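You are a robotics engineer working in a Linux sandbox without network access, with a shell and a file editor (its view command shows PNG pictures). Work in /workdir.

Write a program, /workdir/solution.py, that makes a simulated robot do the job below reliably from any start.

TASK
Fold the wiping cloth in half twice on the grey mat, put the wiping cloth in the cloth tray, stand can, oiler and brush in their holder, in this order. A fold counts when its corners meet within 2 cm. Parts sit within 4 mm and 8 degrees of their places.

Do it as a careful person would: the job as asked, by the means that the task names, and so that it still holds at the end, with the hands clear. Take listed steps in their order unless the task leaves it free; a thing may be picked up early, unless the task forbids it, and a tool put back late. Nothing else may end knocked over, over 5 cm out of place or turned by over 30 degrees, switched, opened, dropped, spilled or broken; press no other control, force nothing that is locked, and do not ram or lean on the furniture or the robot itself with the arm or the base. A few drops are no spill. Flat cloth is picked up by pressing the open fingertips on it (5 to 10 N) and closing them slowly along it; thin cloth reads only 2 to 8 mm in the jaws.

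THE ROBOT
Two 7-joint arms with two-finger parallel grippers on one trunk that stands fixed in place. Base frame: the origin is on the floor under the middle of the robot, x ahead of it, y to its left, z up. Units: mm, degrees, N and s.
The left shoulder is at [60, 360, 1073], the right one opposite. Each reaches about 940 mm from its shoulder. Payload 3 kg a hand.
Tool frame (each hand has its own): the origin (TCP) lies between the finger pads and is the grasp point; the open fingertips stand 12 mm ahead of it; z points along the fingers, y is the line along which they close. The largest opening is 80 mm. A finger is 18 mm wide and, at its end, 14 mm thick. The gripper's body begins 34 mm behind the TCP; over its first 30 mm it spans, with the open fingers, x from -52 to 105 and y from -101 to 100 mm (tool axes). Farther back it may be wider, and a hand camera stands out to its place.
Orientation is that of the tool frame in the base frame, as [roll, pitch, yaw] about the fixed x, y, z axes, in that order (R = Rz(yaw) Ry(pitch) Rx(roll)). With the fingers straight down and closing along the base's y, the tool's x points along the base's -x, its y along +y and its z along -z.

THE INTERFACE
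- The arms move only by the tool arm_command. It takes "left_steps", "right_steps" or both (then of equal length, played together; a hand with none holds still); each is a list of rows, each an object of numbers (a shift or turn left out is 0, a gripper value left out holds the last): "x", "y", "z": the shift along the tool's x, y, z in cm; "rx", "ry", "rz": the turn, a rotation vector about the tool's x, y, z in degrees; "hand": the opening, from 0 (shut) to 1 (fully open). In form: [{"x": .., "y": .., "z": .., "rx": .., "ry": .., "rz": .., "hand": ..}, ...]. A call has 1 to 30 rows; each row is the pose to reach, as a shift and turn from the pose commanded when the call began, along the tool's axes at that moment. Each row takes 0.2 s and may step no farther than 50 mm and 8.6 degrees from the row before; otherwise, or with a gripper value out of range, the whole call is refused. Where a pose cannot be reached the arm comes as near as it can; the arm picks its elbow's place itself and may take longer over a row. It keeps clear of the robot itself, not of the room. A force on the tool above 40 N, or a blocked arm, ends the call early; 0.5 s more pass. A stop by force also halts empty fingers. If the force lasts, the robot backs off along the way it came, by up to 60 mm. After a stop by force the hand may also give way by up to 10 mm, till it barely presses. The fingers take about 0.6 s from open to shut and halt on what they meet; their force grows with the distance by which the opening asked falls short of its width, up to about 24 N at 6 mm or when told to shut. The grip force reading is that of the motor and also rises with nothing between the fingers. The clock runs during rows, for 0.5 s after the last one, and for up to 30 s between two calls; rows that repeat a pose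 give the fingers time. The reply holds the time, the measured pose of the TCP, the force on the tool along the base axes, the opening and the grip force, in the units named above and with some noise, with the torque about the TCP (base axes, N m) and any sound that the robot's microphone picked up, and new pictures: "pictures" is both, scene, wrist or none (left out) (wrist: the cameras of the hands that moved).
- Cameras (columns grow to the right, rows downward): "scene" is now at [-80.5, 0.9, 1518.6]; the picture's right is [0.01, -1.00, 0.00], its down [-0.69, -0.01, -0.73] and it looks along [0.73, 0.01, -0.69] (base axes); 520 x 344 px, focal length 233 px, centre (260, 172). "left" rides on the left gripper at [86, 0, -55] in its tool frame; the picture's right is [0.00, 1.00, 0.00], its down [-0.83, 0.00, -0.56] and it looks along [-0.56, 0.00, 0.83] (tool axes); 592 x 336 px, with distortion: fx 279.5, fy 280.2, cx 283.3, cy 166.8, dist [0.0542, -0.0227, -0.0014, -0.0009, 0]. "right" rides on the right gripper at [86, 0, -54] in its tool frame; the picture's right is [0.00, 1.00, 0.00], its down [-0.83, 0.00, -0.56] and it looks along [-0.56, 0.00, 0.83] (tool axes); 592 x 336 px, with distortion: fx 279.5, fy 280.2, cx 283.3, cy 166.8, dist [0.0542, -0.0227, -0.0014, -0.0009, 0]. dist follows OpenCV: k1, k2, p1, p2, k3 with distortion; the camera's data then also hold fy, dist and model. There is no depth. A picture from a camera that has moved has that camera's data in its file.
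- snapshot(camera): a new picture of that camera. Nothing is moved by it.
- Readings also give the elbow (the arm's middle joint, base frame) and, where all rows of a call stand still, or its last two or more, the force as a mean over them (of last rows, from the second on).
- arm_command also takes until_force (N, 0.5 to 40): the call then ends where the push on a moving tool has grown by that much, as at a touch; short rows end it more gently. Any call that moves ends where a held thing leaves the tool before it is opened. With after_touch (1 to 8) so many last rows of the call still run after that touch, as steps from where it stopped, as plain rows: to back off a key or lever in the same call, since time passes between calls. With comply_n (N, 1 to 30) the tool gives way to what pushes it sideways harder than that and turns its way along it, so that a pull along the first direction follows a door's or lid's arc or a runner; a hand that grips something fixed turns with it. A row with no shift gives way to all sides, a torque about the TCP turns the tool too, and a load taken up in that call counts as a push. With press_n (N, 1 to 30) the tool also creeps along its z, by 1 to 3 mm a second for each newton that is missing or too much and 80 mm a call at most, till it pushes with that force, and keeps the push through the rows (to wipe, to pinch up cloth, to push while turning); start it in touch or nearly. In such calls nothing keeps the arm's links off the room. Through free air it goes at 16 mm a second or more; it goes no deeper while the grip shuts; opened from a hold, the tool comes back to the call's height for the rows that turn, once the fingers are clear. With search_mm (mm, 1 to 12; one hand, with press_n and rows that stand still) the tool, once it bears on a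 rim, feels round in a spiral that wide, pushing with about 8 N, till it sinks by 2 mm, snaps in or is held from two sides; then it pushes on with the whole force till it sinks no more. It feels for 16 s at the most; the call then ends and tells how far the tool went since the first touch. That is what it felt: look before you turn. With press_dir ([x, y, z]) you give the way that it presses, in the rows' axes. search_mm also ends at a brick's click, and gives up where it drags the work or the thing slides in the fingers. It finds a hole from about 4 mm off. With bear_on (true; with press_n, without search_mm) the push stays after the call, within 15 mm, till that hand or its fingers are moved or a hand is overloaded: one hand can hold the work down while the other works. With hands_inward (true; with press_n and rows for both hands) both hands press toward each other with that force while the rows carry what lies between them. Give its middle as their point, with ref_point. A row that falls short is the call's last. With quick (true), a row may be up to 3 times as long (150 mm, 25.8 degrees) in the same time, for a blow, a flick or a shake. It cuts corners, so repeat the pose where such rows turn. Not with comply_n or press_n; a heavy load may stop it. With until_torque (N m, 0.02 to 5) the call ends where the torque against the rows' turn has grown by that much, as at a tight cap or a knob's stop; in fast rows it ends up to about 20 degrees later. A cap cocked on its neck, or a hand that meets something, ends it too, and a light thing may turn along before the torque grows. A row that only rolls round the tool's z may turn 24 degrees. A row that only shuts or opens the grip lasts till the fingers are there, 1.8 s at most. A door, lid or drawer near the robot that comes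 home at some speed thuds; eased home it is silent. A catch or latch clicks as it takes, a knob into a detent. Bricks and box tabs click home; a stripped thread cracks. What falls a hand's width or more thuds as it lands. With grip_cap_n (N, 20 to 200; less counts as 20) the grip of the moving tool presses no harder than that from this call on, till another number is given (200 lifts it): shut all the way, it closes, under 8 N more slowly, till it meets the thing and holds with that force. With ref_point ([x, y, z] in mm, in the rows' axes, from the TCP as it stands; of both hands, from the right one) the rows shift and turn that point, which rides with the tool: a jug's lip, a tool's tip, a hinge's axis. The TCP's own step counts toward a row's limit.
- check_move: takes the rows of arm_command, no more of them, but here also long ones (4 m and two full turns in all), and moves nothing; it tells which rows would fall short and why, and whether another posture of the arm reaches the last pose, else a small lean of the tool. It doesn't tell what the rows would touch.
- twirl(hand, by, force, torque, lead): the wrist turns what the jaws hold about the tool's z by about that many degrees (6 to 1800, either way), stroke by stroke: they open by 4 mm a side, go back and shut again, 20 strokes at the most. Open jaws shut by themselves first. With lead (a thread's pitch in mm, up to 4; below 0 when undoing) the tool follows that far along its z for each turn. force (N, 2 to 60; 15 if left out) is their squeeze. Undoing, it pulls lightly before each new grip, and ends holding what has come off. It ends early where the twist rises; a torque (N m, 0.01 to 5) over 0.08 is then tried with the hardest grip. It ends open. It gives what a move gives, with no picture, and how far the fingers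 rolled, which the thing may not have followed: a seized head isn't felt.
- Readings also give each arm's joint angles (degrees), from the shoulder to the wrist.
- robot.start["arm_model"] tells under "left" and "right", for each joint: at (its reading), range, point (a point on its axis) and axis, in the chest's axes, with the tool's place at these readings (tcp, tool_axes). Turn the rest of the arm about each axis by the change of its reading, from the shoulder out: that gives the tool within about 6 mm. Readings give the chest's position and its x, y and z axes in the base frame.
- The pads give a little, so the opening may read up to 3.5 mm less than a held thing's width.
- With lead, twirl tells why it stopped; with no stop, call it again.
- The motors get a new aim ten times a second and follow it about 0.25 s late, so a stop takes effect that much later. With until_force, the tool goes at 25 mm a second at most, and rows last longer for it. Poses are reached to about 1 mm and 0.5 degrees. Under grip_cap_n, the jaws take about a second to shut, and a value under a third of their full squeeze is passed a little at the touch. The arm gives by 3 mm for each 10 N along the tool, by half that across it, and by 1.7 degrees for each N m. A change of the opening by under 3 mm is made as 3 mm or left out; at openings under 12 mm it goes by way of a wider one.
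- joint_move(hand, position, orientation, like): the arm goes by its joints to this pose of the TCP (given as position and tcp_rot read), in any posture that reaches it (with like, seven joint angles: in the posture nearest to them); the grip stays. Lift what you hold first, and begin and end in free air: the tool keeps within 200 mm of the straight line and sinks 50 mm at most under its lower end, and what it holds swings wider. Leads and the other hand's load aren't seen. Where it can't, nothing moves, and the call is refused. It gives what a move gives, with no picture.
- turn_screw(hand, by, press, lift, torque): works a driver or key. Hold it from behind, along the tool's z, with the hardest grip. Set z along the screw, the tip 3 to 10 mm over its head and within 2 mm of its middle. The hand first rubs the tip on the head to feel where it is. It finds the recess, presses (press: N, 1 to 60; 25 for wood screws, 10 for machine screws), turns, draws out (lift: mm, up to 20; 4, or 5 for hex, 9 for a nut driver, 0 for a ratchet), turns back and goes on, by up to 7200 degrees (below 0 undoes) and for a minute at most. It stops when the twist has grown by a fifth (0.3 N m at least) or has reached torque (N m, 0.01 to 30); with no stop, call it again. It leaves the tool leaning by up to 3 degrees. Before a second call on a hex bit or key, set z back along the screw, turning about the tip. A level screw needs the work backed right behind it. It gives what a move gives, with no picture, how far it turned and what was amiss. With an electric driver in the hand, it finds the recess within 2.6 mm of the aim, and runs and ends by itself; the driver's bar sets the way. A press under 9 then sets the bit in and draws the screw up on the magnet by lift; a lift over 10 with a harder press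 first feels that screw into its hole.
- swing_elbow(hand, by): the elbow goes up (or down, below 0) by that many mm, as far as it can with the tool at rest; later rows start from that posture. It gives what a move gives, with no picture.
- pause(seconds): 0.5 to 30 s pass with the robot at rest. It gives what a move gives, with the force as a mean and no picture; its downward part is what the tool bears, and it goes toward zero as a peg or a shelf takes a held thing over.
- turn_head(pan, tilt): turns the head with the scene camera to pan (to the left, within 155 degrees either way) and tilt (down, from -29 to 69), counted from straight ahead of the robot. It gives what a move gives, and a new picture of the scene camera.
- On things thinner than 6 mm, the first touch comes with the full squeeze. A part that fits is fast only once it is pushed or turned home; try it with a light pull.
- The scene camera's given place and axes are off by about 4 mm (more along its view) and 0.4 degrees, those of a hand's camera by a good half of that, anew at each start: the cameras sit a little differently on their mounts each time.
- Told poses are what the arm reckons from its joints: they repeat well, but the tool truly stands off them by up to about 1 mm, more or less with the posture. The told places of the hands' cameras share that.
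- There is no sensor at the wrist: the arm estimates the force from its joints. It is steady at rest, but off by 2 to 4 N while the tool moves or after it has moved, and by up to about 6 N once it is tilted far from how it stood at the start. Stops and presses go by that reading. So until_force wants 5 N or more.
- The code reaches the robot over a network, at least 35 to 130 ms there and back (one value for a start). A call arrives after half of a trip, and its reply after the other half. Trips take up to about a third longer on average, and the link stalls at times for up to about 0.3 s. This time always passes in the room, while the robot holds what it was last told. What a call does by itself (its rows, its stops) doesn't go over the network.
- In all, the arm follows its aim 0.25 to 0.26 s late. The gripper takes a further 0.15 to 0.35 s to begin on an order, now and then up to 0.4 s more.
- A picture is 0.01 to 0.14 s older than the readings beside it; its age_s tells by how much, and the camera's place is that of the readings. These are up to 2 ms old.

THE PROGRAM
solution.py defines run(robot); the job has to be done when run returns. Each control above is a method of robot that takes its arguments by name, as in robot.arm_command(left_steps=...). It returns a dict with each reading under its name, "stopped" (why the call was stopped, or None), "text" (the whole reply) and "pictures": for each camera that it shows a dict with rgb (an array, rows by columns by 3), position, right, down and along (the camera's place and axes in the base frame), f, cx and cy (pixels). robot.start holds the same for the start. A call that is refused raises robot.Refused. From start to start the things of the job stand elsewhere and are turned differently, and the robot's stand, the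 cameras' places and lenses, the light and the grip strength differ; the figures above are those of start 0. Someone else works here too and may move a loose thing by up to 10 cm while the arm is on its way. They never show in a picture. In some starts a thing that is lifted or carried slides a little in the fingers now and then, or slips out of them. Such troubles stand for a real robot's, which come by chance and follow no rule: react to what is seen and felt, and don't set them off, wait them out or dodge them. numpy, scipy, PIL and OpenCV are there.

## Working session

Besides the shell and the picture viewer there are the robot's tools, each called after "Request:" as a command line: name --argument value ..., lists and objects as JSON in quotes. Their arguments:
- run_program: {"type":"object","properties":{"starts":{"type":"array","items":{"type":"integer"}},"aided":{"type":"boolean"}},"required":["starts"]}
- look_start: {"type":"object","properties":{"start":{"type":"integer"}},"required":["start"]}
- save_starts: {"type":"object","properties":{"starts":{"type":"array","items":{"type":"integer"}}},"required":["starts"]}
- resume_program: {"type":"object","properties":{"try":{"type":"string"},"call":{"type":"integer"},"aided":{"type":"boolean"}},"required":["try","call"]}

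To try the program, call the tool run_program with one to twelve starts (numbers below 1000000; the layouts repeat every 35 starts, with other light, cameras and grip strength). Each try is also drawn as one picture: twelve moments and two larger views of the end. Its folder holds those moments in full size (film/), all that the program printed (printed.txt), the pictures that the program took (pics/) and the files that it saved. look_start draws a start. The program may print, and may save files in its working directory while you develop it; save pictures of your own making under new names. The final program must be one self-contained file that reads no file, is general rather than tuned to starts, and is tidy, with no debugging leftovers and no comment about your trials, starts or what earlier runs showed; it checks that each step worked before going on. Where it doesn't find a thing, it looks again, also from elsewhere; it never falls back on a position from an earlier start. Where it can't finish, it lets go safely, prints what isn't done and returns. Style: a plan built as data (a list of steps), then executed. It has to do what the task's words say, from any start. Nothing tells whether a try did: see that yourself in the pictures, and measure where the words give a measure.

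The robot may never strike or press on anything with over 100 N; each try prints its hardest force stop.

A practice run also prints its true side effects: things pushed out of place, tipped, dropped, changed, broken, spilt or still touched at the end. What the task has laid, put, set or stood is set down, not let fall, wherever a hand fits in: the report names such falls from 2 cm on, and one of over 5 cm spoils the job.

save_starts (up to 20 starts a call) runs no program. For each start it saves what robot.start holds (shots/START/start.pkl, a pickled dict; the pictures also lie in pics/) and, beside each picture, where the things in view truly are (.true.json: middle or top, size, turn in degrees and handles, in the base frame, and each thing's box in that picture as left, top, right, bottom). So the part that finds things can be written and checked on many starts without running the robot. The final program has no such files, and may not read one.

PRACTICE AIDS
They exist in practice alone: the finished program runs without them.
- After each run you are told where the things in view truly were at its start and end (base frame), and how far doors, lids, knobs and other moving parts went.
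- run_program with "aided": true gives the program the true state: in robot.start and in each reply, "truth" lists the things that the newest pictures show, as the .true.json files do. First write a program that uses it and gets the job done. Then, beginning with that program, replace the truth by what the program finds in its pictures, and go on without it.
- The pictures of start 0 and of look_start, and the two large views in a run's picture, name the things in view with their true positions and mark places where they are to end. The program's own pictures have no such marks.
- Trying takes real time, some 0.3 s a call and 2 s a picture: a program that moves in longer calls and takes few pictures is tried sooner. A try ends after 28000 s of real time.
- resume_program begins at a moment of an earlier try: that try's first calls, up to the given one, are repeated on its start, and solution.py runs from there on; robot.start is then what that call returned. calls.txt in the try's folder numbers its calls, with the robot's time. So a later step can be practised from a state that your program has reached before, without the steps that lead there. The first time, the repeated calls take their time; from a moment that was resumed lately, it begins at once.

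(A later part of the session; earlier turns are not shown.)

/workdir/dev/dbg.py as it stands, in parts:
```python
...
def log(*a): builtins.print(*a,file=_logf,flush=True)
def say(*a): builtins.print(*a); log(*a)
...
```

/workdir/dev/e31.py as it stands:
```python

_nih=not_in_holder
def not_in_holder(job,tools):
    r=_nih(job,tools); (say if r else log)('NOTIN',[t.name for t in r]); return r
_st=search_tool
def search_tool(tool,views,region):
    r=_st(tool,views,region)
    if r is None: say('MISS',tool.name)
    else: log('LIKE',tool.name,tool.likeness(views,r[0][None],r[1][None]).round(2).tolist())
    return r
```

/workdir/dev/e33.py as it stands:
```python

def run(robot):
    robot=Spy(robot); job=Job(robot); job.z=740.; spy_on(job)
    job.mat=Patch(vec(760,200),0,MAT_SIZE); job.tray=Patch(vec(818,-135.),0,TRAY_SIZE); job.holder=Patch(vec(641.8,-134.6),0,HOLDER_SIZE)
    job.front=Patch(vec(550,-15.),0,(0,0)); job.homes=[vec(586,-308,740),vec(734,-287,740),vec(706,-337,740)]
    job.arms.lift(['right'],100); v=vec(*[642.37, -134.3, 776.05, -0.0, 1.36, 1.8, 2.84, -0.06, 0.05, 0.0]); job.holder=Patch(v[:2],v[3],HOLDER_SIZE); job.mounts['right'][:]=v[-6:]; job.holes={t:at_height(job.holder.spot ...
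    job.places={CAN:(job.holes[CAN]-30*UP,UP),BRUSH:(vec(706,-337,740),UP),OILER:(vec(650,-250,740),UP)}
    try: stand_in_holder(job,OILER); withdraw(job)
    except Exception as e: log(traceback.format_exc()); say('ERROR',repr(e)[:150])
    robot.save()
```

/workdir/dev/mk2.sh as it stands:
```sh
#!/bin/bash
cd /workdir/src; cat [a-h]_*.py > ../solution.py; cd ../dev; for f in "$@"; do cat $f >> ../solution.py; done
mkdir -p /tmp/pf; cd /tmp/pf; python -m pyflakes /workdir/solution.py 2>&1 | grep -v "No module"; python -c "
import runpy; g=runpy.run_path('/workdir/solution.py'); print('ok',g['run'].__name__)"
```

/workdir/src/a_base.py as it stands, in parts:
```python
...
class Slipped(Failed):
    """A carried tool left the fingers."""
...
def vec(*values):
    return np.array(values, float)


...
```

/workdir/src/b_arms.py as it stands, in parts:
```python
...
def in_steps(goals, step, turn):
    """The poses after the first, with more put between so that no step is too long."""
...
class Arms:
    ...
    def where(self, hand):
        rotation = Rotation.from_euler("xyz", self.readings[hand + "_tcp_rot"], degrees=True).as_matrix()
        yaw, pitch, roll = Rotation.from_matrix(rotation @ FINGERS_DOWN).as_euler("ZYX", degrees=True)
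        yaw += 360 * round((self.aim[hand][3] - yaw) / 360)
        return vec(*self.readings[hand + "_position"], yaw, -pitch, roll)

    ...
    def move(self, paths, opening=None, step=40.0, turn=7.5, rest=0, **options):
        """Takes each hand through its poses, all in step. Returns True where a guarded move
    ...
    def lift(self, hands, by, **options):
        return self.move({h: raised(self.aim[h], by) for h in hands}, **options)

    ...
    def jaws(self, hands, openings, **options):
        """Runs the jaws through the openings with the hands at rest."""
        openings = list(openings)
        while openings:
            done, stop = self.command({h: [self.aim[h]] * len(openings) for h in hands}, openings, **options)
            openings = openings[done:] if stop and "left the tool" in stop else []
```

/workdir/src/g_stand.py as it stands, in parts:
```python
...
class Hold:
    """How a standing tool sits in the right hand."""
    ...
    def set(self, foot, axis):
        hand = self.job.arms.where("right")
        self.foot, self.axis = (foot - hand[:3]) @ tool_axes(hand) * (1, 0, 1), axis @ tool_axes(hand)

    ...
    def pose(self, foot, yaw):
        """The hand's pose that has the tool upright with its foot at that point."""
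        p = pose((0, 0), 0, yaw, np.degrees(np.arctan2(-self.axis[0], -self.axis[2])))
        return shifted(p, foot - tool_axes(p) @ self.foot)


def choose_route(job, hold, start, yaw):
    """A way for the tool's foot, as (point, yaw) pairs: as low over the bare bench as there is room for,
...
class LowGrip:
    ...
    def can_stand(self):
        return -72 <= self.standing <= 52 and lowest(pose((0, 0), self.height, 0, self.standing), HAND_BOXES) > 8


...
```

```bash
cd /workdir/dev; sed -i "s/job.arms.lift(\['right'\],100); v=vec/v=vec/; s/try: stand_in_holder(job,OILER)/try: after_slip(job,OILER); stand_in_holder(job,OILER)/" e33.py
cat > e34.py <<'EOF'

PLAN=PLAN[:4]+[("tray",measure_tray)]+PLAN[-4:]
def check_tray(job): pass
_carry=carry_to_hole; _dropped=set(); _rng=None
def carry_to_hole(job,tool):
    global _rng
    if _rng is None: _rng=np.random.default_rng(int(job.robot.start['pictures']['scene']['rgb'].sum())%100000)
    if tool in _dropped: return _carry(job,tool)
    _dropped.add(tool)
    arms,hold=job.arms,Hold(job,tool)
    route=choose_route(job,hold,job.places[tool][0],arms.where('right')[3])
    P=in_steps([hold.pose(*k)[None] for k in route],11,6); n=int(_rng.integers(2,len(P)-3))
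    path=[p[0] for p in P[:n]]
    tip=path[-1]+vec(0,0,_rng.uniform(2,8),0,_rng.choice([-1,1])*_rng.uniform(8,16),_rng.choice([-1,1])*_rng.uniform(0,14))
    arms.move({'right':path+[tip]},step=11,turn=6)
    arms.tool_width=None; arms.jaws(['right'],[70]*6); arms.lift(['right'],50); arms.jaws(['right'],[0]*5)
    log('DROP',tool.name,tip); raise Slipped('test')
_clg=choose_low_grip; _su=stand_up
def stand_up(job,tool):
    g=_clg(job,tool,*job.places[tool])
    say('UP',tool.name,job.places[tool][0].round(),job.places[tool][1].round(1),'C' if g is None else ('A' if g.can_stand() else 'B'))
    log('LOW',g); _su(job,tool)
EOF
./mk2.sh dbg.py e31.py e33.py
```

```text
ok run
```

Request:
resume_program --try "045_start74" --call 73 --aided true

```text
start 74: the program ran to its end; ended at 265 s after 50 calls; force stops 0; side effects: none; picture: runs/049_start74/film.png
truly, at the start (base frame, mm): wiping cloth middle [765.0, 195.0, 742.0], its own corners [[604.0, 327.0, 741.0], [633.0, 33.0, 741.0], [926.0, 79.0, 741.0], [899.0, 343.0, 741.0]], 95% lying open; grey mat top [760.0, 200.0, 740.0], turned -90.0 degrees; cloth tray top [818.0, -135.0, 744.0], turned -90.0 degrees; cleaner can middle [586.0, -308.0, 802.0], turned -89.0 degrees; oiler middle [734.0, -287.0, 792.0], turned -116.0 degrees; dusting brush middle [706.0, -337.0, 799.0], turned -56.0 degrees
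truly, at the end (base frame, mm): wiping cloth middle [765.0, 195.0, 742.0], its own corners [[604.0, 327.0, 741.0], [633.0, 33.0, 741.0], [926.0, 79.0, 741.0], [899.0, 343.0, 741.0]], 95% lying open; grey mat top [760.0, 200.0, 740.0], turned -90.0 degrees; cloth tray top [818.0, -135.0, 744.0], turned -90.0 degrees; cleaner can middle [642.0, -82.0, 808.0], turned -89.0 degrees; oiler middle [642.0, -144.0, 798.0], turned -35.0 degrees; dusting brush middle [706.0, -337.0, 799.0], turned -56.0 degrees
```

```bash
cd /workdir; cat runs/049_start74/log.txt | grep -v "share\|taken" | cut -c1-220 | head -50; cd dev; ./mk2.sh dbg.py e31.py e34.py
```

```text
[1] set_down>lift t=163.0  | r [ 655.9 -254.9  834.7  -40.7   20.1    0.3] F[0.6, 0.4, 2.4] o=4.2 g=43.1 stopped in row 3 (right hand): the force on the tool changed by as much as was asked; the commanded pose now lies o
[2] after_slip>set_down>jaws t=164.7  | r [ 656.  -254.9  834.7  -40.7   20.1    0.3] F[0.7, 0.3, 1.7] o=22.3 g=0.0 
[3] after_slip>jaws t=166.1  | r [ 655.9 -254.9  834.7  -40.7   20.1    0.3] F[0.6, 0.3, 2.0] o=36.1 g=0.1 
[4] after_slip>lift t=167.6  | r [ 655.6 -255.5  894.1  -40.7   20.1    0.3] F[-1.7, 0.5, -0.3] o=36.1 g=0.0 
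[5] look>travel t=172.2  | r [ 640.  -407.7 1038.5   70.1   12.     0.1] F[0.3, 0.8, 0.7] o=36.1 g=0.1 
[6] g>find_tools>look>picture t=None right 
[7] look>travel t=175.6  | r [ 562.2 -296.6 1038.1    0.1   12.2   -0.1] F[-1.0, -0.1, 1.8] o=36.1 g=0.1 
[8] g>find_tools>look>picture t=None right 
[9] look>travel t=178.9  | r [ 631.  -188.7 1038.6  -65.2   12.1    0.2] F[-2.0, -2.1, 2.2] o=36.1 g=0.0 
[10] g>find_tools>look>picture t=None right 
LIKE oiler [0.6100000143051147]
LIKE brush [0.8999999761581421]
FIND oiler at [ 660. -258.  740.] tilt 0 err [0.6 0.6 0. ] 0.0
FIND brush at [ 706. -337.  740.] tilt 0 err [0.7 0.6 0. ] 0.0
GRIP [ 660.6 -257.4  823.     0.    20.     0. ] 28.292652761444007
[11] pick_up>travel t=190.3  | r [ 660.9 -257.9  868.8    0.1   20.    -0. ] F[0.9, -0.1, 0.4] o=36.1 g=0.0 
[12] pick_up>g>still_there>picture t=None right 
STILL True oiler at [ 660. -258.  740.] tilt 0 err [0.7 0.  0. ] 0.0
[13] stand_in_holder>pick_up t=192.8  | r [ 660.4 -258.5  825.5    0.1   20.    -0. ] F[-1.4, 1.1, 1.4] o=36.1 g=0.0 
[14] stand_in_holder>pick_up t=193.9  | r [ 661.2 -257.8  824.2   -0.    20.    -0. ] F[-0.8, 0.2, 2.6] o=36.1 g=0.0 
[15] pick_up>g>still_there>picture t=None right 
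STILL True oiler at [ 660. -258.  740.] tilt 0 err [1.2 0.  0. ] 0.0
[16] stand_in_holder>pick_up t=194.9  | r [ 661.1 -257.8  824.1   -0.    20.    -0. ] F[-0.7, 0.0, 2.6] o=36.1 g=0.0 
[17] pick_up>close_on>jaws t=198.0  | r [ 661.2 -257.8  824.1    0.1   20.1    0. ] F[0.5, 1.2, 5.3] o=14.7 g=42.8 
ROUTE [ 661.2 -258.   750.     0.1] [ 651.5 -256.4  750.     0.1] [ 627.  -252.6  750.     0.1] [ 612.4 -250.3  750.    30.1] [ 612.4 -250.3  786.    60. ] [ 642.4 -142.8  786.    60. ]
[18] stand_in_holder>carry_to_hole t=202.7  | r [ 612.3 -250.1  869.4   59.6   20.2    0. ] F[0.6, -1.3, -0.4] o=4.0 g=43.5 
[19] set_down>lift t=205.9  | r [ 613.2 -250.   835.4   59.6   20.1    0. ] F[-0.6, -1.3, 2.7] o=4.0 g=43.3 stopped in row 14 (right hand): the force on the tool changed by as much as was asked; the commanded pose now li
[20] after_slip>set_down>jaws t=207.5  | r [ 613.2 -250.   835.4   59.6   20.1    0. ] F[-0.4, -1.0, 2.8] o=22.1 g=0.0 
[21] stand_in_holder>after_slip>jaws t=208.9  | r [ 612.6 -249.9  835.3   59.6   20.1    0. ] F[-0.7, -0.5, 2.3] o=35.9 g=0.0 
[22] after_slip>lift t=210.5  | r [ 612.3 -250.   895.3   59.6   20.1    0. ] F[-1.5, 0.8, 0.9] o=35.9 g=0.1 
[23] look>travel t=213.1  | r [ 619.3 -404.7 1038.6   70.    11.9   -0.1] F[-1.3, 0.1, 0.6] o=35.9 g=0.0 
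[24] g>find_tools>look>picture t=None right 
[25] look>travel t=216.5  | r [ 540.7 -293.3 1038.7    0.2   11.9    0. ] F[0.1, 0.7, 0.5] o=35.9 g=0.1 
[26] g>find_tools>look>picture t=None right 
[27] look>travel t=219.7  | r [ 609.4 -185.8 1038.1  -64.8   11.8    0. ] F[-1.8, 0.2, 0.9] o=35.9 g=0.0 
[28] g>find_tools>look>picture t=None right 
LIKE oiler [0.6000000238418579]
LIKE brush [0.8899999856948853]
FIND oiler at [ 615. -247.  740.] tilt 0 err [0.7 0.9 0. ] 0.0
FIND brush at [ 706. -337.  740.] tilt 0 err [0.9 0.6 0. ] 0.0
GRIP [ 615.7 -246.1  823.    30.    20.     0. ] 24.334665412904336
[29] pick_up>travel t=231.6  | r [ 615.4 -246.3  869.2   30.2   19.8    0. ] F[-1.5, 1.1, 1.6] o=35.9 g=0.0 
[30] pick_up>g>still_there>picture t=None right 
STILL True oiler at [ 615. -247.  740.] tilt 0 err [0.7 0.7 0. ] 0.0
[31] stand_in_holder>pick_up t=234.1  | r [ 615.6 -245.9  826.2   30.2   19.8    0. ] F[-1.1, -0.6, 2.5] o=35.9 g=0.0 
[32] stand_in_holder>pick_up t=235.2  | r [ 616.2 -246.7  822.9   29.6   20.2    0.3] F[-1.1, 0.7, 1.3] o=35.9 g=0.0 
[33] pick_up>g>still_there>picture t=None right 
STILL True oiler at [ 615. -247.  740.] tilt 0 err [1.3 1.  0. ] 0.0
[34] stand_in_holder>pick_up t=236.3  | r [ 616.6 -246.7  823.    29.9   20.2   -0.1] F[-0.5, -0.1, 2.9] o=35.9 g=0.0 
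[35] pick_up>close_on>jaws t=238.9  | r [ 616.2 -246.4  823.6   30.    20.2   -0.1] F[-0.5, -0.8, 3.7] o=14.9 g=43.2 
ok run
```

Request:
run_program --starts '[3,8,12,17,21,26,30,33]' --aided true

```text
start 3: the program ran to its end; ended at 251 s after 107 calls; force stops 0; side effects: none; picture: runs/050_start3/film.png
truly, at the start (base frame, mm): wiping cloth middle [765.0, 195.0, 742.0], its own corners [[604.0, 327.0, 741.0], [633.0, 33.0, 741.0], [926.0, 79.0, 741.0], [899.0, 343.0, 741.0]], 95% lying open; grey mat top [760.0, 200.0, 740.0], turned -90.0 degrees; cloth tray top [818.0, -135.0, 744.0], turned -90.0 degrees; cleaner can middle [596.0, -336.0, 802.0], turned -70.0 degrees; oiler middle [828.0, -326.0, 792.0], turned -91.0 degrees; dusting brush middle [704.0, -327.0, 799.0], turned -98.0 degrees; cloth tray middle [818.0, -135.0, 755.0], turned -90.0 degrees
truly, at the end (base frame, mm): wiping cloth middle [765.0, 195.0, 742.0], its own corners [[604.0, 327.0, 741.0], [633.0, 33.0, 741.0], [926.0, 79.0, 741.0], [899.0, 343.0, 741.0]], 95% lying open; grey mat top [760.0, 200.0, 740.0], turned -90.0 degrees; cloth tray top [818.0, -135.0, 744.0], turned -90.0 degrees; cleaner can middle [171.0, -144.0, 66.0], turned -93.0 degrees; oiler middle [828.0, -326.0, 792.0], turned -91.0 degrees; dusting brush middle [704.0, -327.0, 799.0], turned -98.0 degrees; cloth tray middle [818.0, -135.0, 755.0], turned -90.0 degrees
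NOTIN ['can']
MISS can
MISS can
MISS can
MISS can
MISS can
MISS can
ERROR stand the can in the holder Failed('cannot find the can')
[550.3 -15.8]

start 8: the program ran to its end; ended at 307 s after 127 calls; force stops 0; side effects: ck oiler is still touched; picture: runs/050_start8/film.png
truly, at the start (base frame, mm): wiping cloth middle [765.0, 195.0, 742.0], its own corners [[604.0, 327.0, 741.0], [633.0, 33.0, 741.0], [926.0, 79.0, 741.0], [899.0, 343.0, 741.0]], 95% lying open; grey mat top [760.0, 200.0, 740.0], turned -90.0 degrees; cloth tray top [818.0, -135.0, 744.0], turned -90.0 degrees; cleaner can middle [646.0, -303.0, 802.0], turned -76.0 degrees; oiler middle [798.0, -352.0, 792.0], turned -103.0 degrees; dusting brush middle [818.0, -302.0, 799.0], turned -71.0 degrees; cloth tray middle [818.0, -135.0, 755.0], turned -90.0 degrees
truly, at the end (base frame, mm): wiping cloth middle [765.0, 195.0, 742.0], its own corners [[604.0, 327.0, 741.0], [633.0, 33.0, 741.0], [926.0, 79.0, 741.0], [899.0, 343.0, 741.0]], 95% lying open; grey mat top [760.0, 200.0, 740.0], turned -90.0 degrees; cloth tray top [818.0, -135.0, 744.0], turned -90.0 degrees; cleaner can middle [641.0, -83.0, 808.0], turned -74.0 degrees; oiler middle [691.0, -229.0, 754.0], turned -179.0 degrees; dusting brush middle [818.0, -302.0, 799.0], turned -71.0 degrees; cloth tray middle [818.0, -135.0, 755.0], turned -90.0 degrees
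NOTIN ['oiler']
UP oiler [ 692. -247.  753.] [-0.  1. -0.] C
UP oiler [ 691. -282.  753.] [-0.  1. -0.] B
ERROR stand the oiler in the holder Failed('no place to set the oiler down')
[549.4 -12.9]

start 12: the program ran to its end; ended at 362 s after 132 calls; force stops 0; side effects: ck oiler is still touched; picture: runs/050_start12/film.png
truly, at the start (base frame, mm): wiping cloth middle [765.0, 195.0, 742.0], its own corners [[604.0, 327.0, 741.0], [633.0, 33.0, 741.0], [926.0, 79.0, 741.0], [899.0, 343.0, 741.0]], 95% lying open; grey mat top [760.0, 200.0, 740.0], turned -90.0 degrees; cloth tray top [818.0, -135.0, 744.0], turned -90.0 degrees; cleaner can middle [626.0, -275.0, 802.0], turned -117.0 degrees; oiler middle [839.0, -296.0, 792.0], turned -81.0 degrees; dusting brush middle [744.0, -302.0, 799.0], turned -112.0 degrees
truly, at the end (base frame, mm): wiping cloth middle [765.0, 195.0, 742.0], its own corners [[604.0, 327.0, 741.0], [633.0, 33.0, 741.0], [926.0, 79.0, 741.0], [899.0, 343.0, 741.0]], 95% lying open; grey mat top [760.0, 200.0, 740.0], turned -90.0 degrees; cloth tray top [818.0, -135.0, 744.0], turned -90.0 degrees; cleaner can middle [642.0, -83.0, 808.0], turned 123.0 degrees; oiler middle [751.0, 141.0, 860.0], turned 121.0 degrees; dusting brush middle [747.0, -308.0, 799.0], turned -111.0 degrees; cloth tray middle [818.0, -135.0, 755.0], turned -90.0 degrees
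NOTIN ['can']
UP can [ 686. -224.  760.] [-0.3 -0.9 -0. ] A
UP oiler [ 659. -329.  755.] [ 0.9  0.4 -0. ] B
ERROR stand the oiler in the holder Failed("a pose is out of the arm's reach")
[550.  -15.9]

start 17: the program ran to its end; ended at 292 s after 118 calls; force stops 0; side effects: ck oiler is still touched; picture: runs/050_start17/film.png
truly, at the start (base frame, mm): wiping cloth middle [765.0, 195.0, 742.0], its own corners [[604.0, 327.0, 741.0], [633.0, 33.0, 741.0], [926.0, 79.0, 741.0], [899.0, 343.0, 741.0]], 95% lying open; grey mat top [760.0, 200.0, 740.0], turned -90.0 degrees; cloth tray top [818.0, -135.0, 744.0], turned -90.0 degrees; cleaner can middle [631.0, -284.0, 802.0], turned -88.0 degrees; oiler middle [721.0, -332.0, 792.0], turned -67.0 degrees; dusting brush middle [805.0, -322.0, 799.0], turned -83.0 degrees; cloth tray middle [818.0, -135.0, 755.0], turned -90.0 degrees
truly, at the end (base frame, mm): wiping cloth middle [765.0, 195.0, 742.0], its own corners [[604.0, 327.0, 741.0], [633.0, 33.0, 741.0], [926.0, 79.0, 741.0], [899.0, 343.0, 741.0]], 95% lying open; grey mat top [760.0, 200.0, 740.0], turned -90.0 degrees; cloth tray top [818.0, -135.0, 744.0], turned -90.0 degrees; cleaner can middle [642.0, -84.0, 808.0], turned -88.0 degrees; oiler middle [747.0, 153.0, 863.0], turned -48.0 degrees; dusting brush middle [808.0, -324.0, 799.0], turned -82.0 degrees; cloth tray middle [818.0, -135.0, 755.0], turned -90.0 degrees
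NOTIN ['can']
UP oiler [ 731. -373.  755.] [ 0.8  0.6 -0. ] B
ERROR stand the oiler in the holder Failed("a pose is out of the arm's reach")
[550.9 -15.2]

start 21: the program ran to its end; ended at 618 s after 237 calls; force stops 0; side effects: none; picture: runs/050_start21/film.png
truly, at the start (base frame, mm): wiping cloth middle [765.0, 195.0, 742.0], its own corners [[604.0, 327.0, 741.0], [633.0, 33.0, 741.0], [926.0, 79.0, 741.0], [899.0, 343.0, 741.0]], 95% lying open; grey mat top [760.0, 200.0, 740.0], turned -90.0 degrees; cloth tray top [818.0, -135.0, 744.0], turned -90.0 degrees; cleaner can middle [630.0, -337.0, 802.0], turned -79.0 degrees; oiler middle [710.0, -331.0, 792.0], turned -75.0 degrees; dusting brush middle [793.0, -309.0, 799.0], turned -72.0 degrees
truly, at the end (base frame, mm): wiping cloth middle [765.0, 195.0, 742.0], its own corners [[604.0, 327.0, 741.0], [633.0, 33.0, 741.0], [926.0, 79.0, 741.0], [899.0, 343.0, 741.0]], 95% lying open; grey mat top [760.0, 200.0, 740.0], turned -90.0 degrees; cloth tray top [818.0, -135.0, 744.0], turned -90.0 degrees; cleaner can middle [641.0, -83.0, 808.0], turned 114.0 degrees; oiler middle [642.0, -144.0, 798.0], turned -20.0 degrees; dusting brush middle [615.0, -257.0, 751.0], turned -79.0 degrees; cloth tray middle [818.0, -135.0, 755.0], turned -90.0 degrees
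UP can [ 670. -261.  759.] [ 0.1 -1.  -0. ] A
UP can [ 604. -273.  760.] [ 0. -1. -0.] A
UP oiler [ 638. -270.  754.] [ 0.1 -1.  -0. ] A
UP oiler [ 638. -260.  755.] [ 0.2 -1.  -0. ] A
UP oiler [ 643. -259.  755.] [ 0.1 -1.  -0. ] A
UP oiler [ 630. -339.  755.] [ 0.5 -0.8 -0. ] A
UP brush [ 672. -245.  751.] [-1.  -0.2  0. ] A
ERROR stand the brush in the holder Failed("a pose is out of the arm's reach")
[549.6 -14.4]

start 26: the program ran to its end; ended at 293 s after 118 calls; force stops 0; side effects: ck oiler is still touched; ck can is still touched; picture: runs/050_start26/film.png
truly, at the start (base frame, mm): wiping cloth middle [765.0, 195.0, 742.0], its own corners [[604.0, 327.0, 741.0], [633.0, 33.0, 741.0], [926.0, 79.0, 741.0], [899.0, 343.0, 741.0]], 95% lying open; grey mat top [760.0, 200.0, 740.0], turned -90.0 degrees; cloth tray top [818.0, -135.0, 744.0], turned -90.0 degrees; cleaner can middle [658.0, -334.0, 802.0], turned -63.0 degrees; oiler middle [721.0, -289.0, 792.0], turned -100.0 degrees; dusting brush middle [821.0, -274.0, 799.0], turned -78.0 degrees; cloth tray middle [818.0, -135.0, 755.0], turned -90.0 degrees
truly, at the end (base frame, mm): wiping cloth middle [765.0, 195.0, 742.0], its own corners [[604.0, 327.0, 741.0], [633.0, 33.0, 741.0], [926.0, 79.0, 741.0], [899.0, 343.0, 741.0]], 95% lying open; grey mat top [760.0, 200.0, 740.0], turned -90.0 degrees; cloth tray top [818.0, -135.0, 744.0], turned -90.0 degrees; cleaner can middle [643.0, -84.0, 809.0], turned -60.0 degrees; oiler middle [661.0, -334.0, 851.0], turned -36.0 degrees; dusting brush middle [821.0, -274.0, 799.0], turned -78.0 degrees; cloth tray middle [818.0, -135.0, 755.0], turned -90.0 degrees
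NOTIN ['can']
UP oiler [ 729. -274.  755.] [-0.5 -0.8 -0. ] A
ERROR stand the oiler in the holder Failed('the arm was stopped (stopped in row 20 (right hand): the arm was blocked (forearm on something outside); the commanded pose is now the measure
[551.4 -15.5]

start 30: the program ran to its end; ended at 442 s after 201 calls; force stops 0; side effects: none; picture: runs/050_start30/film.png
truly, at the start (base frame, mm): wiping cloth middle [765.0, 195.0, 742.0], its own corners [[604.0, 327.0, 741.0], [633.0, 33.0, 741.0], [926.0, 79.0, 741.0], [899.0, 343.0, 741.0]], 95% lying open; grey mat top [760.0, 200.0, 740.0], turned -90.0 degrees; cloth tray top [818.0, -135.0, 744.0], turned -90.0 degrees; cleaner can middle [606.0, -334.0, 802.0], turned -94.0 degrees; oiler middle [723.0, -290.0, 792.0], turned -74.0 degrees; dusting brush middle [771.0, -314.0, 799.0], turned -108.0 degrees; cloth tray middle [818.0, -135.0, 755.0], turned -90.0 degrees
truly, at the end (base frame, mm): wiping cloth middle [765.0, 195.0, 742.0], its own corners [[604.0, 327.0, 741.0], [633.0, 33.0, 741.0], [926.0, 79.0, 741.0], [899.0, 343.0, 741.0]], 95% lying open; grey mat top [760.0, 200.0, 740.0], turned -90.0 degrees; cloth tray top [818.0, -135.0, 744.0], turned -90.0 degrees; cleaner can middle [641.0, -83.0, 808.0], turned -93.0 degrees; oiler middle [641.0, -143.0, 798.0], turned -43.0 degrees; dusting brush middle [641.0, -192.0, 805.0], turned -116.0 degrees
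NOTIN ['can']
UP brush [ 744. -291.  750.] [-1.   0.1  0. ] A
[549.3 -13.2]

start 33: the program ran to its end; ended at 378 s after 160 calls; force stops 0; side effects: ck brush is still touched; picture: runs/050_start33/film.png
truly, at the start (base frame, mm): wiping cloth middle [765.0, 195.0, 742.0], its own corners [[604.0, 327.0, 741.0], [633.0, 33.0, 741.0], [926.0, 79.0, 741.0], [899.0, 343.0, 741.0]], 95% lying open; grey mat top [760.0, 200.0, 740.0], turned -90.0 degrees; cloth tray top [818.0, -135.0, 744.0], turned -90.0 degrees; cleaner can middle [635.0, -315.0, 802.0], turned -101.0 degrees; oiler middle [714.0, -278.0, 792.0], turned -103.0 degrees; dusting brush middle [781.0, -290.0, 799.0], turned -50.0 degrees
truly, at the end (base frame, mm): wiping cloth middle [765.0, 195.0, 742.0], its own corners [[604.0, 327.0, 741.0], [633.0, 33.0, 741.0], [926.0, 79.0, 741.0], [899.0, 343.0, 741.0]], 95% lying open; grey mat top [760.0, 200.0, 740.0], turned -90.0 degrees; cloth tray top [818.0, -135.0, 744.0], turned -90.0 degrees; cleaner can middle [641.0, -83.0, 808.0], turned -101.0 degrees; oiler middle [642.0, -144.0, 798.0], turned -75.0 degrees; dusting brush middle [654.0, 129.0, 864.0], turned 77.0 degrees; cloth tray middle [818.0, -135.0, 755.0], turned -90.0 degrees
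UP brush [ 709. -286.  752.] [ 1.  -0.1 -0. ] B
ERROR stand the brush in the holder Failed("a pose is out of the arm's reach")
[549.6 -16.3]
```

```bash
cd /workdir; for s in 12 17 33 26; do echo == $s; awk '/^UP/{n=NR} {a[NR]=$0} END{for(i=n;i<=NR;i++)print a[i]}' runs/050_start$s/log.txt | grep -v "share\|taken\|File\|\^\^\|^    " | cut -c1-330; grep "out of reach" runs/050_start$s/log.txt | cut -c1-300; done
```

```text
== 12
UP oiler [ 659. -329.  755.] [ 0.9  0.4 -0. ] B
LOW LowGrip(pose=array([ 690.8, -314.9,  756. ,   24.2,   20. ,    0. ]), height=np.int64(35), standing=np.float64(111.07351547290486), lying=np.float64(21.07351547290486))
[128] stand_up>travel t=345.2  | r [ 690.6 -314.1  800.6   24.    19.8   -0. ] F[-1.1, -0.4, 1.4] o=40.0 g=0.1 
[129] stand_up>stand_up t=348.3  | r [ 690.4 -315.2  755.8   24.    19.8   -0.1] F[0.2, -0.9, 1.9] o=40.0 g=0.0 
[130] stand_up>close_on>jaws t=350.7  | r [ 690.3 -315.1  755.9   24.    19.8   -0.1] F[0.2, -0.9, 1.9] o=26.6 g=42.5 
[131] stand_up>stand_up t=356.2  | r [713.6 -82.7 995.4  27.3  21.    0.1] F[-0.9, -1.5, 1.2] o=26.6 g=42.6 
[132] stand_up>stand_up t=361.9  | r [736.1 132.1 862.   29.9  21.3   0.1] F[0.4, -0.3, 0.6] o=26.6 g=42.8 
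Traceback (most recent call last):
<run_path>.Failed: a pose is out of the arm's reach

ERROR stand the oiler in the holder Failed("a pose is out of the arm's reach")
[550.  -15.9]
      ['right hand out of reach, approached as far as the arm can: row 19 (row 19: the arm would meet the other arm; short by 18.0 mm and 0.0 degrees)']
== 17
UP oiler [ 731. -373.  755.] [ 0.8  0.6 -0. ] B
LOW LowGrip(pose=array([ 758.1, -350. ,  756.5,   40.1,   20. ,    0. ]), height=np.int64(35), standing=np.float64(110.65144300433734), lying=np.float64(20.651443004337338))
[114] stand_up>travel t=276.1  | r [ 758.  -350.   801.6   40.1   20.     0.2] F[-0.8, -0.4, 2.3] o=40.0 g=0.1 
[115] stand_up>stand_up t=279.1  | r [ 758.1 -350.1  756.6   40.1   19.9    0.2] F[-0.7, -1.9, 2.4] o=40.0 g=0.1 
[116] stand_up>close_on>jaws t=281.6  | r [ 758.1 -350.1  756.6   40.1   19.9    0.2] F[-0.7, -2.0, 2.4] o=27.0 g=22.2 
[117] stand_up>stand_up t=287.2  | r [745.6 -95.1 994.5  42.7  20.4  -0. ] F[-0.5, -2.7, 1.1] o=27.0 g=22.2 
[118] stand_up>stand_up t=291.6  | r [734.4 140.5 865.9  44.9  20.9  -0.3] F[-0.3, -0.7, 1.4] o=27.0 g=22.9 
Traceback (most recent call last):
<run_path>.Failed: a pose is out of the arm's reach

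ERROR stand the oiler in the holder Failed("a pose is out of the arm's reach")
[550.9 -15.2]
      ['right hand out of reach, approached as far as the arm can: row 19 (row 19: the arm would meet the other arm; short by 4.0 mm and 0.0 degrees)']
== 33
UP brush [ 709. -286.  752.] [ 1.  -0.1 -0. ] B
LOW LowGrip(pose=array([ 786.1, -290.4,  754.6,   -2.9,    0. ,    0. ]), height=np.int64(77), standing=np.float64(91.396970684934), lying=np.float64(1.3969706849340042))
[156] stand_up>travel t=361.0  | r [ 786.6 -290.3  800.3   -2.9   -0.    -0.2] F[0.5, 0.3, 0.3] o=31.1 g=0.0 
[157] stand_up>stand_up t=364.0  | r [ 786.3 -290.6  754.9   -2.9   -0.    -0.2] F[2.4, -2.4, 2.7] o=31.1 g=0.1 
[158] stand_up>close_on>jaws t=366.5  | r [ 786.4 -290.6  755.    -2.9   -0.    -0.1] F[2.5, -2.3, 5.3] o=18.9 g=27.2 
[159] stand_up>stand_up t=372.9  | r [711.  -79.9 996.6  81.    1.   -0.1] F[1.9, -1.9, -1.2] o=18.9 g=27.1 
[160] stand_up>stand_up t=378.4  | r [636.5 132.9 869.4 165.1   1.5  -0.1] F[1.3, -2.6, 1.0] o=18.9 g=27.2 
Traceback (most recent call last):
<run_path>.Failed: a pose is out of the arm's reach

ERROR stand the brush in the holder Failed("a pose is out of the arm's reach")
[549.6 -16.3]
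      ['right hand out of reach, approached as far as the arm can: row 24 (row 24: the arm would meet the other arm; short by 7.0 mm and 0.0 degrees)']
== 26
UP oiler [ 729. -274.  755.] [-0.5 -0.8 -0. ] A
LOW LowGrip(pose=array([ 684.5, -343.9,  756.8,   57.2,   20. ,    0. ]), height=np.int64(83), standing=np.float64(-70.34218528306455), lying=np.float64(19.657814716935448))
[114] stand_up>travel t=278.2  | r [ 685.7 -343.9  801.6   57.3   20.3    0.1] F[0.8, 0.0, -0.7] o=27.9 g=0.1 
[115] stand_up>stand_up t=281.2  | r [ 685.1 -344.3  756.7   57.3   20.2    0.1] F[0.0, 1.4, 0.3] o=27.9 g=0.0 
[116] stand_up>close_on>jaws t=284.1  | r [ 684.9 -343.1  756.8   57.3   20.     0.1] F[2.1, -0.8, -0.9] o=14.6 g=36.0 
[117] stand_up>stand_up t=288.7  | r [ 673.3 -337.2  995.7   58.4  -18.1   -0. ] F[2.5, 1.0, -3.4] o=14.8 g=36.4 
[118] stand_up>stand_up t=293.1  | r [ 662.5 -330.7  880.8   56.9  -69.4   -3.1] F[0.7, -0.9, -3.8] o=14.8 g=37.0 stopped in row 20 (right hand): the arm was blocked (forearm on something outside); the commanded pose is now the measured one
Traceback (most recent call last):
<run_path>.Failed: the arm was stopped (stopped in row 20 (right hand): the arm was blocked (forearm on something outside); the commanded pose is now the measured one)

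ERROR stand the oiler in the holder Failed('the arm was stopped (stopped in row 20 (right hand): the arm was blocked (forearm on something outside); the commanded pose is now the measure
[551.4 -15.5]
```

```bash
cd /workdir; awk '/^DROP/{f=1} f' runs/050_start21/log.txt | grep "^UP\|^LOW\|^DROP\|stand_up\|FIND\|out of reach\|after_slip" | cut -c1-250
```

```text
DROP can [ 641.9 -256.2  894.6   30.    35.7    2.3]
[56] stand_in_holder>after_slip>jaws t=134.9  | r [ 641.4 -256.   944.4   29.9   35.7    2.3] F[-0.4, 1.3, -0.1] o=54.5 g=0.0 
[57] after_slip>lift t=136.5  | r [ 641.3 -255.6 1004.8   29.9   35.7    2.3] F[-0.2, 1.2, -1.3] o=54.5 g=0.0 
FIND can at [ 676.  -322.   697.5] tilt 90 err [-5.5 61.4 62. ] 90.1
FIND oiler at [ 711. -331.  740.] tilt 0 err [-2.6 -0.2 -0.1] 0.0
FIND brush at [ 793. -309.  740.] tilt 0 err [ 0.5 -0.4 -0.1] 0.0
UP can [ 670. -261.  759.] [ 0.1 -1.  -0. ] A
LOW LowGrip(pose=array([ 679.8, -370.2,  759.4,  -85.2,  -40. ,    0. ]), height=np.int64(110), standing=np.float64(50.05021198711782), lying=np.float64(-39.94978801288218))
[64] stand_up>travel t=165.6  | r [ 679.8 -370.1  804.4  -85.3  -40.    -0.2] F[-0.5, -0.8, -0.3] o=46.7 g=0.1 
[65] stand_up>stand_up t=168.6  | r [ 679.8 -370.5  759.1  -85.4  -39.8   -0.3] F[-1.5, 0.3, 0.4] o=46.7 g=0.0 
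[66] stand_up>close_on>jaws t=170.8  | r [ 679.7 -370.5  759.3  -85.4  -39.8   -0.3] F[-1.3, 1.3, 1.0] o=34.6 g=30.9 
[67] stand_up>stand_up t=172.6  | r [ 679.6 -370.9  869.4  -85.   -39.8   -0.1] F[0.2, 0.7, -0.3] o=0.0 g=24.1 stopped in row 6 (right hand): the held thing left the tool; the commanded pose is now the measured one
[68] stand_in_holder>after_slip>jaws t=174.2  | r [ 679.6 -371.   869.6  -85.   -39.8   -0.1] F[-1.0, 0.4, 0.8] o=54.3 g=0.1 
[69] after_slip>lift t=175.8  | r [ 679.1 -370.8  929.4  -85.   -39.8   -0.1] F[0.1, 0.3, -1.8] o=54.3 g=0.0 
FIND can at [ 606.  -335.   697.5] tilt 90 err [-2.  61.8 62.5] 90.2
FIND oiler at [ 711. -331.  740.] tilt 0 err [-0.5  0.  -0.1] 0.0
FIND brush at [ 793. -309.  740.] tilt 0 err [ 0.7 -0.2 -0.1] 0.0
UP can [ 604. -273.  760.] [ 0. -1. -0.] A
LOW LowGrip(pose=array([ 607.1, -383.2,  759.7,  -88.4,  -50. ,    0. ]), height=np.int64(110), standing=np.float64(40.193997947001236), lying=np.float64(-49.806002052998764))
[77] stand_up>travel t=207.9  | r [ 606.9 -383.9  804.7  -88.4  -50.     0.2] F[-0.7, -1.4, 0.0] o=46.2 g=0.0 
[78] stand_up>stand_up t=210.9  | r [ 607.4 -383.6  759.8  -88.4  -49.8    0.1] F[-0.5, 1.0, -2.4] o=46.2 g=0.0 
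[79] stand_up>close_on>jaws t=213.4  | r [ 606.6 -383.3  759.5  -88.5  -49.8    0.2] F[-0.9, 0.7, -0.1] o=34.3 g=30.6 
[80] stand_up>stand_up t=218.0  | r [ 616.6 -366.   994.2  -83.3  -15.7   -0. ] F[-1.2, 0.1, -1.8] o=34.3 g=30.4 
[81] stand_up>stand_up t=222.6  | r [ 630.1 -337.7  862.1  -74.8   40.2    0. ] F[0.2, 2.5, 1.2] o=34.3 g=30.3 
[82] stand_up>lift t=224.9  | r [ 630.1 -337.7  851.5  -74.8   40.2    0. ] F[0.5, 1.3, -0.5] o=34.3 g=30.3 stopped in row 8 (right hand): the force on the tool changed by as much as was asked; the commanded pose now lies on the row's line, as far al
[83] stand_up>release>jaws t=227.1  | r [ 630.1 -337.7  851.5  -74.8   40.2    0. ] F[0.5, 1.3, -0.6] o=49.4 g=0.1 
FIND can at [ 630.  -338.   739.5] tilt 0 err [-0.2  0.3  0.4] 0.0
FIND oiler at [ 711. -331.  740.] tilt 0 err [-0.5 -0.  -0.1] 0.0
FIND brush at [ 793. -309.  740.] tilt 0 err [ 0.5 -0.3 -0.1] 0.0
FIND oiler at [ 711. -331.  740.] tilt 0 err [-0.5  0.  -0.1] 0.0
FIND brush at [ 793. -309.  740.] tilt 0 err [ 0.4 -0.3 -0.1] 0.0
DROP oiler [ 641.7 -228.8  876.4   60.     4.2   -4.4]
[129] stand_in_holder>after_slip>jaws t=336.9  | r [ 642.2 -228.9  926.5   60.     4.3   -4.4] F[0.5, 0.6, 0.0] o=35.9 g=0.0 
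[130] after_slip>lift t=338.5  | r [ 641.8 -229.3  986.3   60.     4.3   -4.4] F[0.5, 0.4, 0.3] o=35.9 g=0.1 
FIND oiler at [ 645. -322.  702.] tilt 90 err [-6.9 51.6 52.2] 90.3
FIND brush at [ 793. -309.  740.] tilt 0 err [ 0.5 -0.1 -0.1] 0.0
UP oiler [ 638. -270.  754.] [ 0.1 -1.  -0. ] A
LOW LowGrip(pose=array([ 649.8, -352.6,  756.5,  -81.9,  -50. ,    0. ]), height=np.int64(83), standing=np.float64(40.315666107865184), lying=np.float64(-49.684333892134816))
[137] stand_up>travel t=360.1  | r [ 649.9 -352.3  801.9  -81.9  -50.2   -0.2] F[-2.0, -0.2, -1.2] o=28.1 g=0.1 
[138] stand_up>stand_up t=363.1  | r [ 649.8 -352.2  756.2  -82.   -50.    -0.3] F[-1.5, 0.4, 0.6] o=28.1 g=0.1 
[139] stand_up>close_on>jaws t=365.1  | r [ 649.8 -352.2  756.3  -82.   -50.    -0.2] F[-1.4, 0.4, 0.7] o=14.6 g=31.3 
[140] stand_up>stand_up t=366.6  | r [ 649.5 -352.7  827.9  -82.1  -49.8   -0.1] F[-0.7, 1.9, 0.9] o=0.0 g=24.1 stopped in row 4 (right hand): the held thing left the tool; the commanded pose is now the measured one
[141] stand_in_holder>after_slip>jaws t=368.0  | r [ 649.5 -352.7  828.2  -82.   -49.9   -0.1] F[-0.1, 0.9, 1.3] o=35.9 g=0.1 
[142] after_slip>lift t=369.7  | r [ 649.2 -352.6  888.1  -82.1  -49.8   -0.1] F[-2.1, 1.7, 0.0] o=35.9 g=0.0 
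FIND oiler at [ 646. -311.  702.] tilt 90 err [-7.7 50.8 52.6] 90.6
FIND brush at [ 793. -309.  740.] tilt 0 err [ 0.6 -0.1 -0.1] 0.0
UP oiler [ 638. -260.  755.] [ 0.2 -1.  -0. ] A
LOW LowGrip(pose=array([ 651.2, -342.2,  756.6,  -81.1,  -50. ,    0. ]), height=np.int64(83), standing=np.float64(40.61494305339632), lying=np.float64(-49.38505694660368))
[150] stand_up>travel t=396.3  | r [ 651.1 -342.7  801.4  -80.8  -50.1    0.2] F[-1.7, 0.9, 0.4] o=28.1 g=0.1 
[151] stand_up>stand_up t=399.3  | r [ 650.9 -342.5  756.2  -80.9  -50.     0.1] F[-0.1, 0.0, 0.9] o=28.1 g=0.0 
[152] stand_up>close_on>jaws t=401.7  | r [ 651.  -342.7  756.4  -80.9  -50.     0.1] F[0.1, -0.1, 0.6] o=15.1 g=19.6 
[153] stand_up>stand_up t=403.3  | r [ 650.9 -342.   838.1  -81.5  -50.    -0.4] F[-0.4, 0.7, 0.6] o=0.0 g=24.1 stopped in row 5 (right hand): the held thing left the tool; the commanded pose is now the measured one
[154] stand_in_holder>after_slip>jaws t=404.9  | r [ 650.9 -342.1  838.4  -81.4  -50.    -0.4] F[-1.2, 0.2, -0.2] o=35.9 g=0.1 
[155] after_slip>lift t=406.4  | r [ 650.2 -341.9  898.4  -81.4  -50.    -0.3] F[-1.4, 1.6, -0.4] o=35.9 g=0.1 
FIND oiler at [ 647. -311.  702.] tilt 90 err [-4.2 51.9 52.6] 90.9
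FIND brush at [ 793. -309.  740.] tilt 0 err [ 0.7 -0.  -0.1] 0.0
UP oiler [ 643. -259.  755.] [ 0.1 -1.  -0. ] A
LOW LowGrip(pose=array([ 649.6, -341.8,  756.5,  -85.3,  -50. ,    0. ]), height=np.int64(83), standing=np.float64(40.895028672158574), lying=np.float64(-49.104971327841426))
[163] stand_up>travel t=433.3  | r [ 649.6 -341.6  801.8  -85.5  -50.    -0.2] F[0.0, 1.3, 0.9] o=28.1 g=0.1 
[164] stand_up>stand_up t=436.2  | r [ 649.9 -342.   756.5  -85.6  -49.9   -0.2] F[-0.7, 0.9, 1.6] o=28.1 g=0.0 
[165] stand_up>close_on>jaws t=438.9  | r [ 649.9 -342.1  756.5  -85.6  -49.9   -0.2] F[-0.6, 0.7, 1.5] o=14.9 g=31.0 
[166] stand_up>stand_up t=443.9  | r [ 640.3 -339.2  995.2  -80.7  -10.8    0.1] F[-0.8, 0.0, -0.8] o=14.9 g=31.1 
[167] stand_up>stand_up t=447.7  | r [ 629.2 -335.3  907.2  -75.1   41.     0.1] F[-0.2, 2.3, 0.6] o=0.0 g=21.2 stopped in row 17 (right hand): the held thing left the tool; the commanded pose is now the measured one
[168] stand_in_holder>after_slip>jaws t=449.2  | r [ 629.2 -335.1  906.8  -75.1   41.     0.1] F[-0.9, 2.7, 0.5] o=35.9 g=0.1 
[169] after_slip>lift t=450.8  | r [ 629.  -335.4  967.1  -75.1   40.9    0.1] F[1.0, 1.6, -0.4] o=35.9 g=0.0 
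FIND oiler at [ 658. -383.  702.] tilt 90 err [-28.2  43.9  52.9] 91.0
FIND brush at [ 793. -309.  740.] tilt 0 err [ 0.7 -0.2 -0.1] 0.0
UP oiler [ 630. -339.  755.] [ 0.5 -0.8 -0. ] A
LOW LowGrip(pose=array([ 674.2, -409.2,  756.5,  -57.6,  -50. ,    0. ]), height=np.int64(83), standing=np.float64(41.00282031668853), lying=np.float64(-48.99717968331147))
[176] stand_up>travel t=475.1  | r [ 674.2 -409.3  801.8  -57.5  -50.     0. ] F[-1.8, 1.5, 1.3] o=28.1 g=0.0 
[177] stand_up>stand_up t=478.0  | r [ 673.9 -409.1  756.3  -57.7  -49.9   -0.2] F[-2.9, 0.9, 1.1] o=28.1 g=0.1 
[178] stand_up>close_on>jaws t=480.2  | r [ 674.  -409.1  756.4  -57.7  -49.9   -0.2] F[-2.7, 0.7, 1.1] o=14.9 g=31.1 
[179] stand_up>stand_up t=484.9  | r [ 654.6 -379.4  995.1  -58.6  -11.6   -0.2] F[-1.3, -1.2, -1.1] o=14.9 g=31.3 
[180] stand_up>stand_up t=489.3  | r [ 628.9 -336.1  834.7  -60.1   40.8   -0. ] F[-0.4, 2.8, -1.8] o=14.9 g=31.3 
[181] stand_up>lift t=491.3  | r [ 629.2 -335.2  826.6  -60.1   40.8    0.1] F[-0.8, 3.1, -0.2] o=14.9 g=30.9 stopped in row 7 (right hand): the force on the tool changed by as much as was asked; the commanded pose now lies on the row's line, as far 
[182] stand_up>release>jaws t=493.2  | r [ 628.5 -335.1  826.7  -60.1   40.8    0.1] F[-0.2, 2.1, 0.1] o=30.0 g=0.0 
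FIND oiler at [ 632. -342.  740.] tilt 0 err [-0.2 -0.  -0.1] 0.0
FIND brush at [ 793. -309.  740.] tilt 0 err [ 0.6 -0.  -0.1] 0.0
FIND brush at [ 793. -309.  740.] tilt 0 err [ 0.4  0.1 -0.1] 0.0
DROP brush [ 671.7 -246.1  869.9   43.1   30.8   -6.9]
[228] stand_in_holder>after_slip>jaws t=591.9  | r [ 671.8 -245.8  920.    43.    30.6   -6.9] F[-1.3, 1.6, 0.2] o=37.0 g=0.1 
[229] after_slip>lift t=593.5  | r [ 671.5 -245.9  980.1   43.    30.6   -6.8] F[0.2, 1.3, -1.1] o=37.0 g=0.2 
FIND brush at [ 615. -257.  692.] tilt 89 err [57.4 12.  59.2] 89.7
UP brush [ 672. -245.  751.] [-1.  -0.2  0. ] A
LOW LowGrip(pose=array([ 585.1, -262.6,  757.4,  191.4,  -50. ,    0. ]), height=np.int64(89), standing=np.float64(39.73080205875647), lying=np.float64(-50.26919794124353))
[236] stand_up>travel t=612.5  | r [ 601.5 -204.   966.5   72.4  -21.3    0.4] F[-0.5, 0.7, 0.4] o=32.1 g=0.1 
[237] stand_up>travel t=618.3  | r [ 585.6 -257.1  910.1 -175.2  -48.4    1.1] F[-0.7, 1.8, -1.4] o=32.1 g=0.1 
      ['right hand out of reach, approached as far as the arm can: row 20 (row 20: joint 3, 5 at its end (1 is at the shoulder); short by 7.0 mm and 8.0 degrees)']
    stand_up(job, tool)
  File "solution.py", line 1473, in stand_up
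  File "solution.py", line 1250, in stand_up
```

```bash
cd /workdir; grep -ln "check_move" dev/*.py runs/*/calls.txt | head; grep -h -A2 "check_move" dev/*.py | head -20; cat dev/t12.py; grep -h "^UP\|^LOW" runs/050_start30/log.txt runs/050_start12/log.txt runs/050_start8/log.txt
```

```text
import runpy,pickle,sys,json,time,numpy as np
from multiprocessing import Pool
g=runpy.run_path('/workdir/solution.py'); globals().update({k:v for k,v in g.items() if not k.startswith('__') and k not in('log',)})
class R:
    start=pickle.load(open('/workdir/shots/0/start.pkl','rb'))
class Moved(Exception): pass
def one(seed):
    rng=np.random.default_rng(seed); job=Job(R); job.z=740.
    job.mat=Patch(vec(760,200),0,MAT_SIZE); job.tray=Patch(vec(818,-135.),0,TRAY_SIZE); job.holder=Patch(vec(641.8,-134.6),0,HOLDER_SIZE); job.front=Patch(vec(550,-15.),0,(0,0))
    job.holes={t:at_height(job.holder.spot(0,t.seat),776) for t in TOOLS}
    T={t['name']:t for t in json.load(open(f'/workdir/shots/{seed%35}/pics/000_scene.true.json'))['things']}
    job.homes=[at_height(vec(*T[NAMES[t.name]]['centre']),740) for t in TOOLS]; k=rng.integers(3); tool=TOOLS[k]
    job.places={t:((job.holes[t]-30*UP) if i<k else job.homes[i],UP) for i,t in enumerate(TOOLS)}
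    pts=obstacles(job,tool)
    for _ in range(200):
        s=min(1,rng.uniform(0,1.6)); p=job.homes[k][:2]*(1-s)+s*vec(645,-250)+rng.normal(0,10,2)
        a=rng.uniform(0,360); axis=at_height(towards(a),0); foot=at_height(p,740+tool.radius(0))+10*axis
        def free(f):
            own=tool.surface(f,axis); P=Patch((f+tool.length/2*axis)[:2],a,(tool.length,2*tool.radius(0)))
            return P.margin(pts).max()<0 and job.holder.margin(own).max()<0 and job.tray.margin(own).max()<0 and P.centre[0]>555 and P.centre[1]>-415
        if not free(foot): continue
        side=np.cross(axis,UP)*2
        for i in range(int(abs(rng.normal(0,15)))):
            if not free(foot+side): break
            foot=foot+side
        break
    job.places[tool]=foot,axis; t0=time.time()
    gr=choose_low_grip(job,tool,foot,axis)
    if gr: return tool.name,'A' if gr.can_stand() else 'B',foot,a,time.time()-t0
    def tr(*a,**k): raise Moved
    job.travel=tr
    try: draw_out(job,tool)
    except Moved: return tool.name,'C',foot,a,time.time()-t0
    except Failed: return tool.name,'X',foot,a,time.time()-t0,[h[:2] for h in job.homes]
if __name__=='__main__':
    import collections
    r=Pool(4).map(one,range(int(sys.argv[1])))
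    print(sorted(collections.Counter(x[:2] for x in r).items()), max(x[4] for x in r), np.mean([x[4] for x in r]))
    for x in r:
        if x[1]=='X': print(x[0],x[2],round(x[3]),*x[5])
UP brush [ 744. -291.  750.] [-1.   0.1  0. ] A
LOW LowGrip(pose=array([ 655.1, -283.2,  756.5,   -5.1,   20. ,    0. ]), height=np.int64(89), standing=np.float64(-68.73861087928225), lying=np.float64(21.26138912071775))
UP can [ 686. -224.  760.] [-0.3 -0.9 -0. ] A
LOW LowGrip(pose=array([ 648.3, -327.1,  759.6, -110.3,  -50. ,    0. ]), height=np.int64(110), standing=np.float64(40.32976931347504), lying=np.float64(-49.67023068652496))
UP oiler [ 659. -329.  755.] [ 0.9  0.4 -0. ] B
LOW LowGrip(pose=array([ 690.8, -314.9,  756. ,   24.2,   20. ,    0. ]), height=np.int64(35), standing=np.float64(111.07351547290486), lying=np.float64(21.07351547290486))
UP oiler [ 692. -247.  753.] [-0.  1. -0.] C
LOW None
UP oiler [ 691. -282.  753.] [-0.  1. -0.] B
LOW LowGrip(pose=array([ 690.9, -270.6,  754.8,  -89.4,    0. ,    0. ]), height=np.int64(11), standing=np.float64(-90.81218728418212), lying=np.float64(-0.8121872841821158))
```

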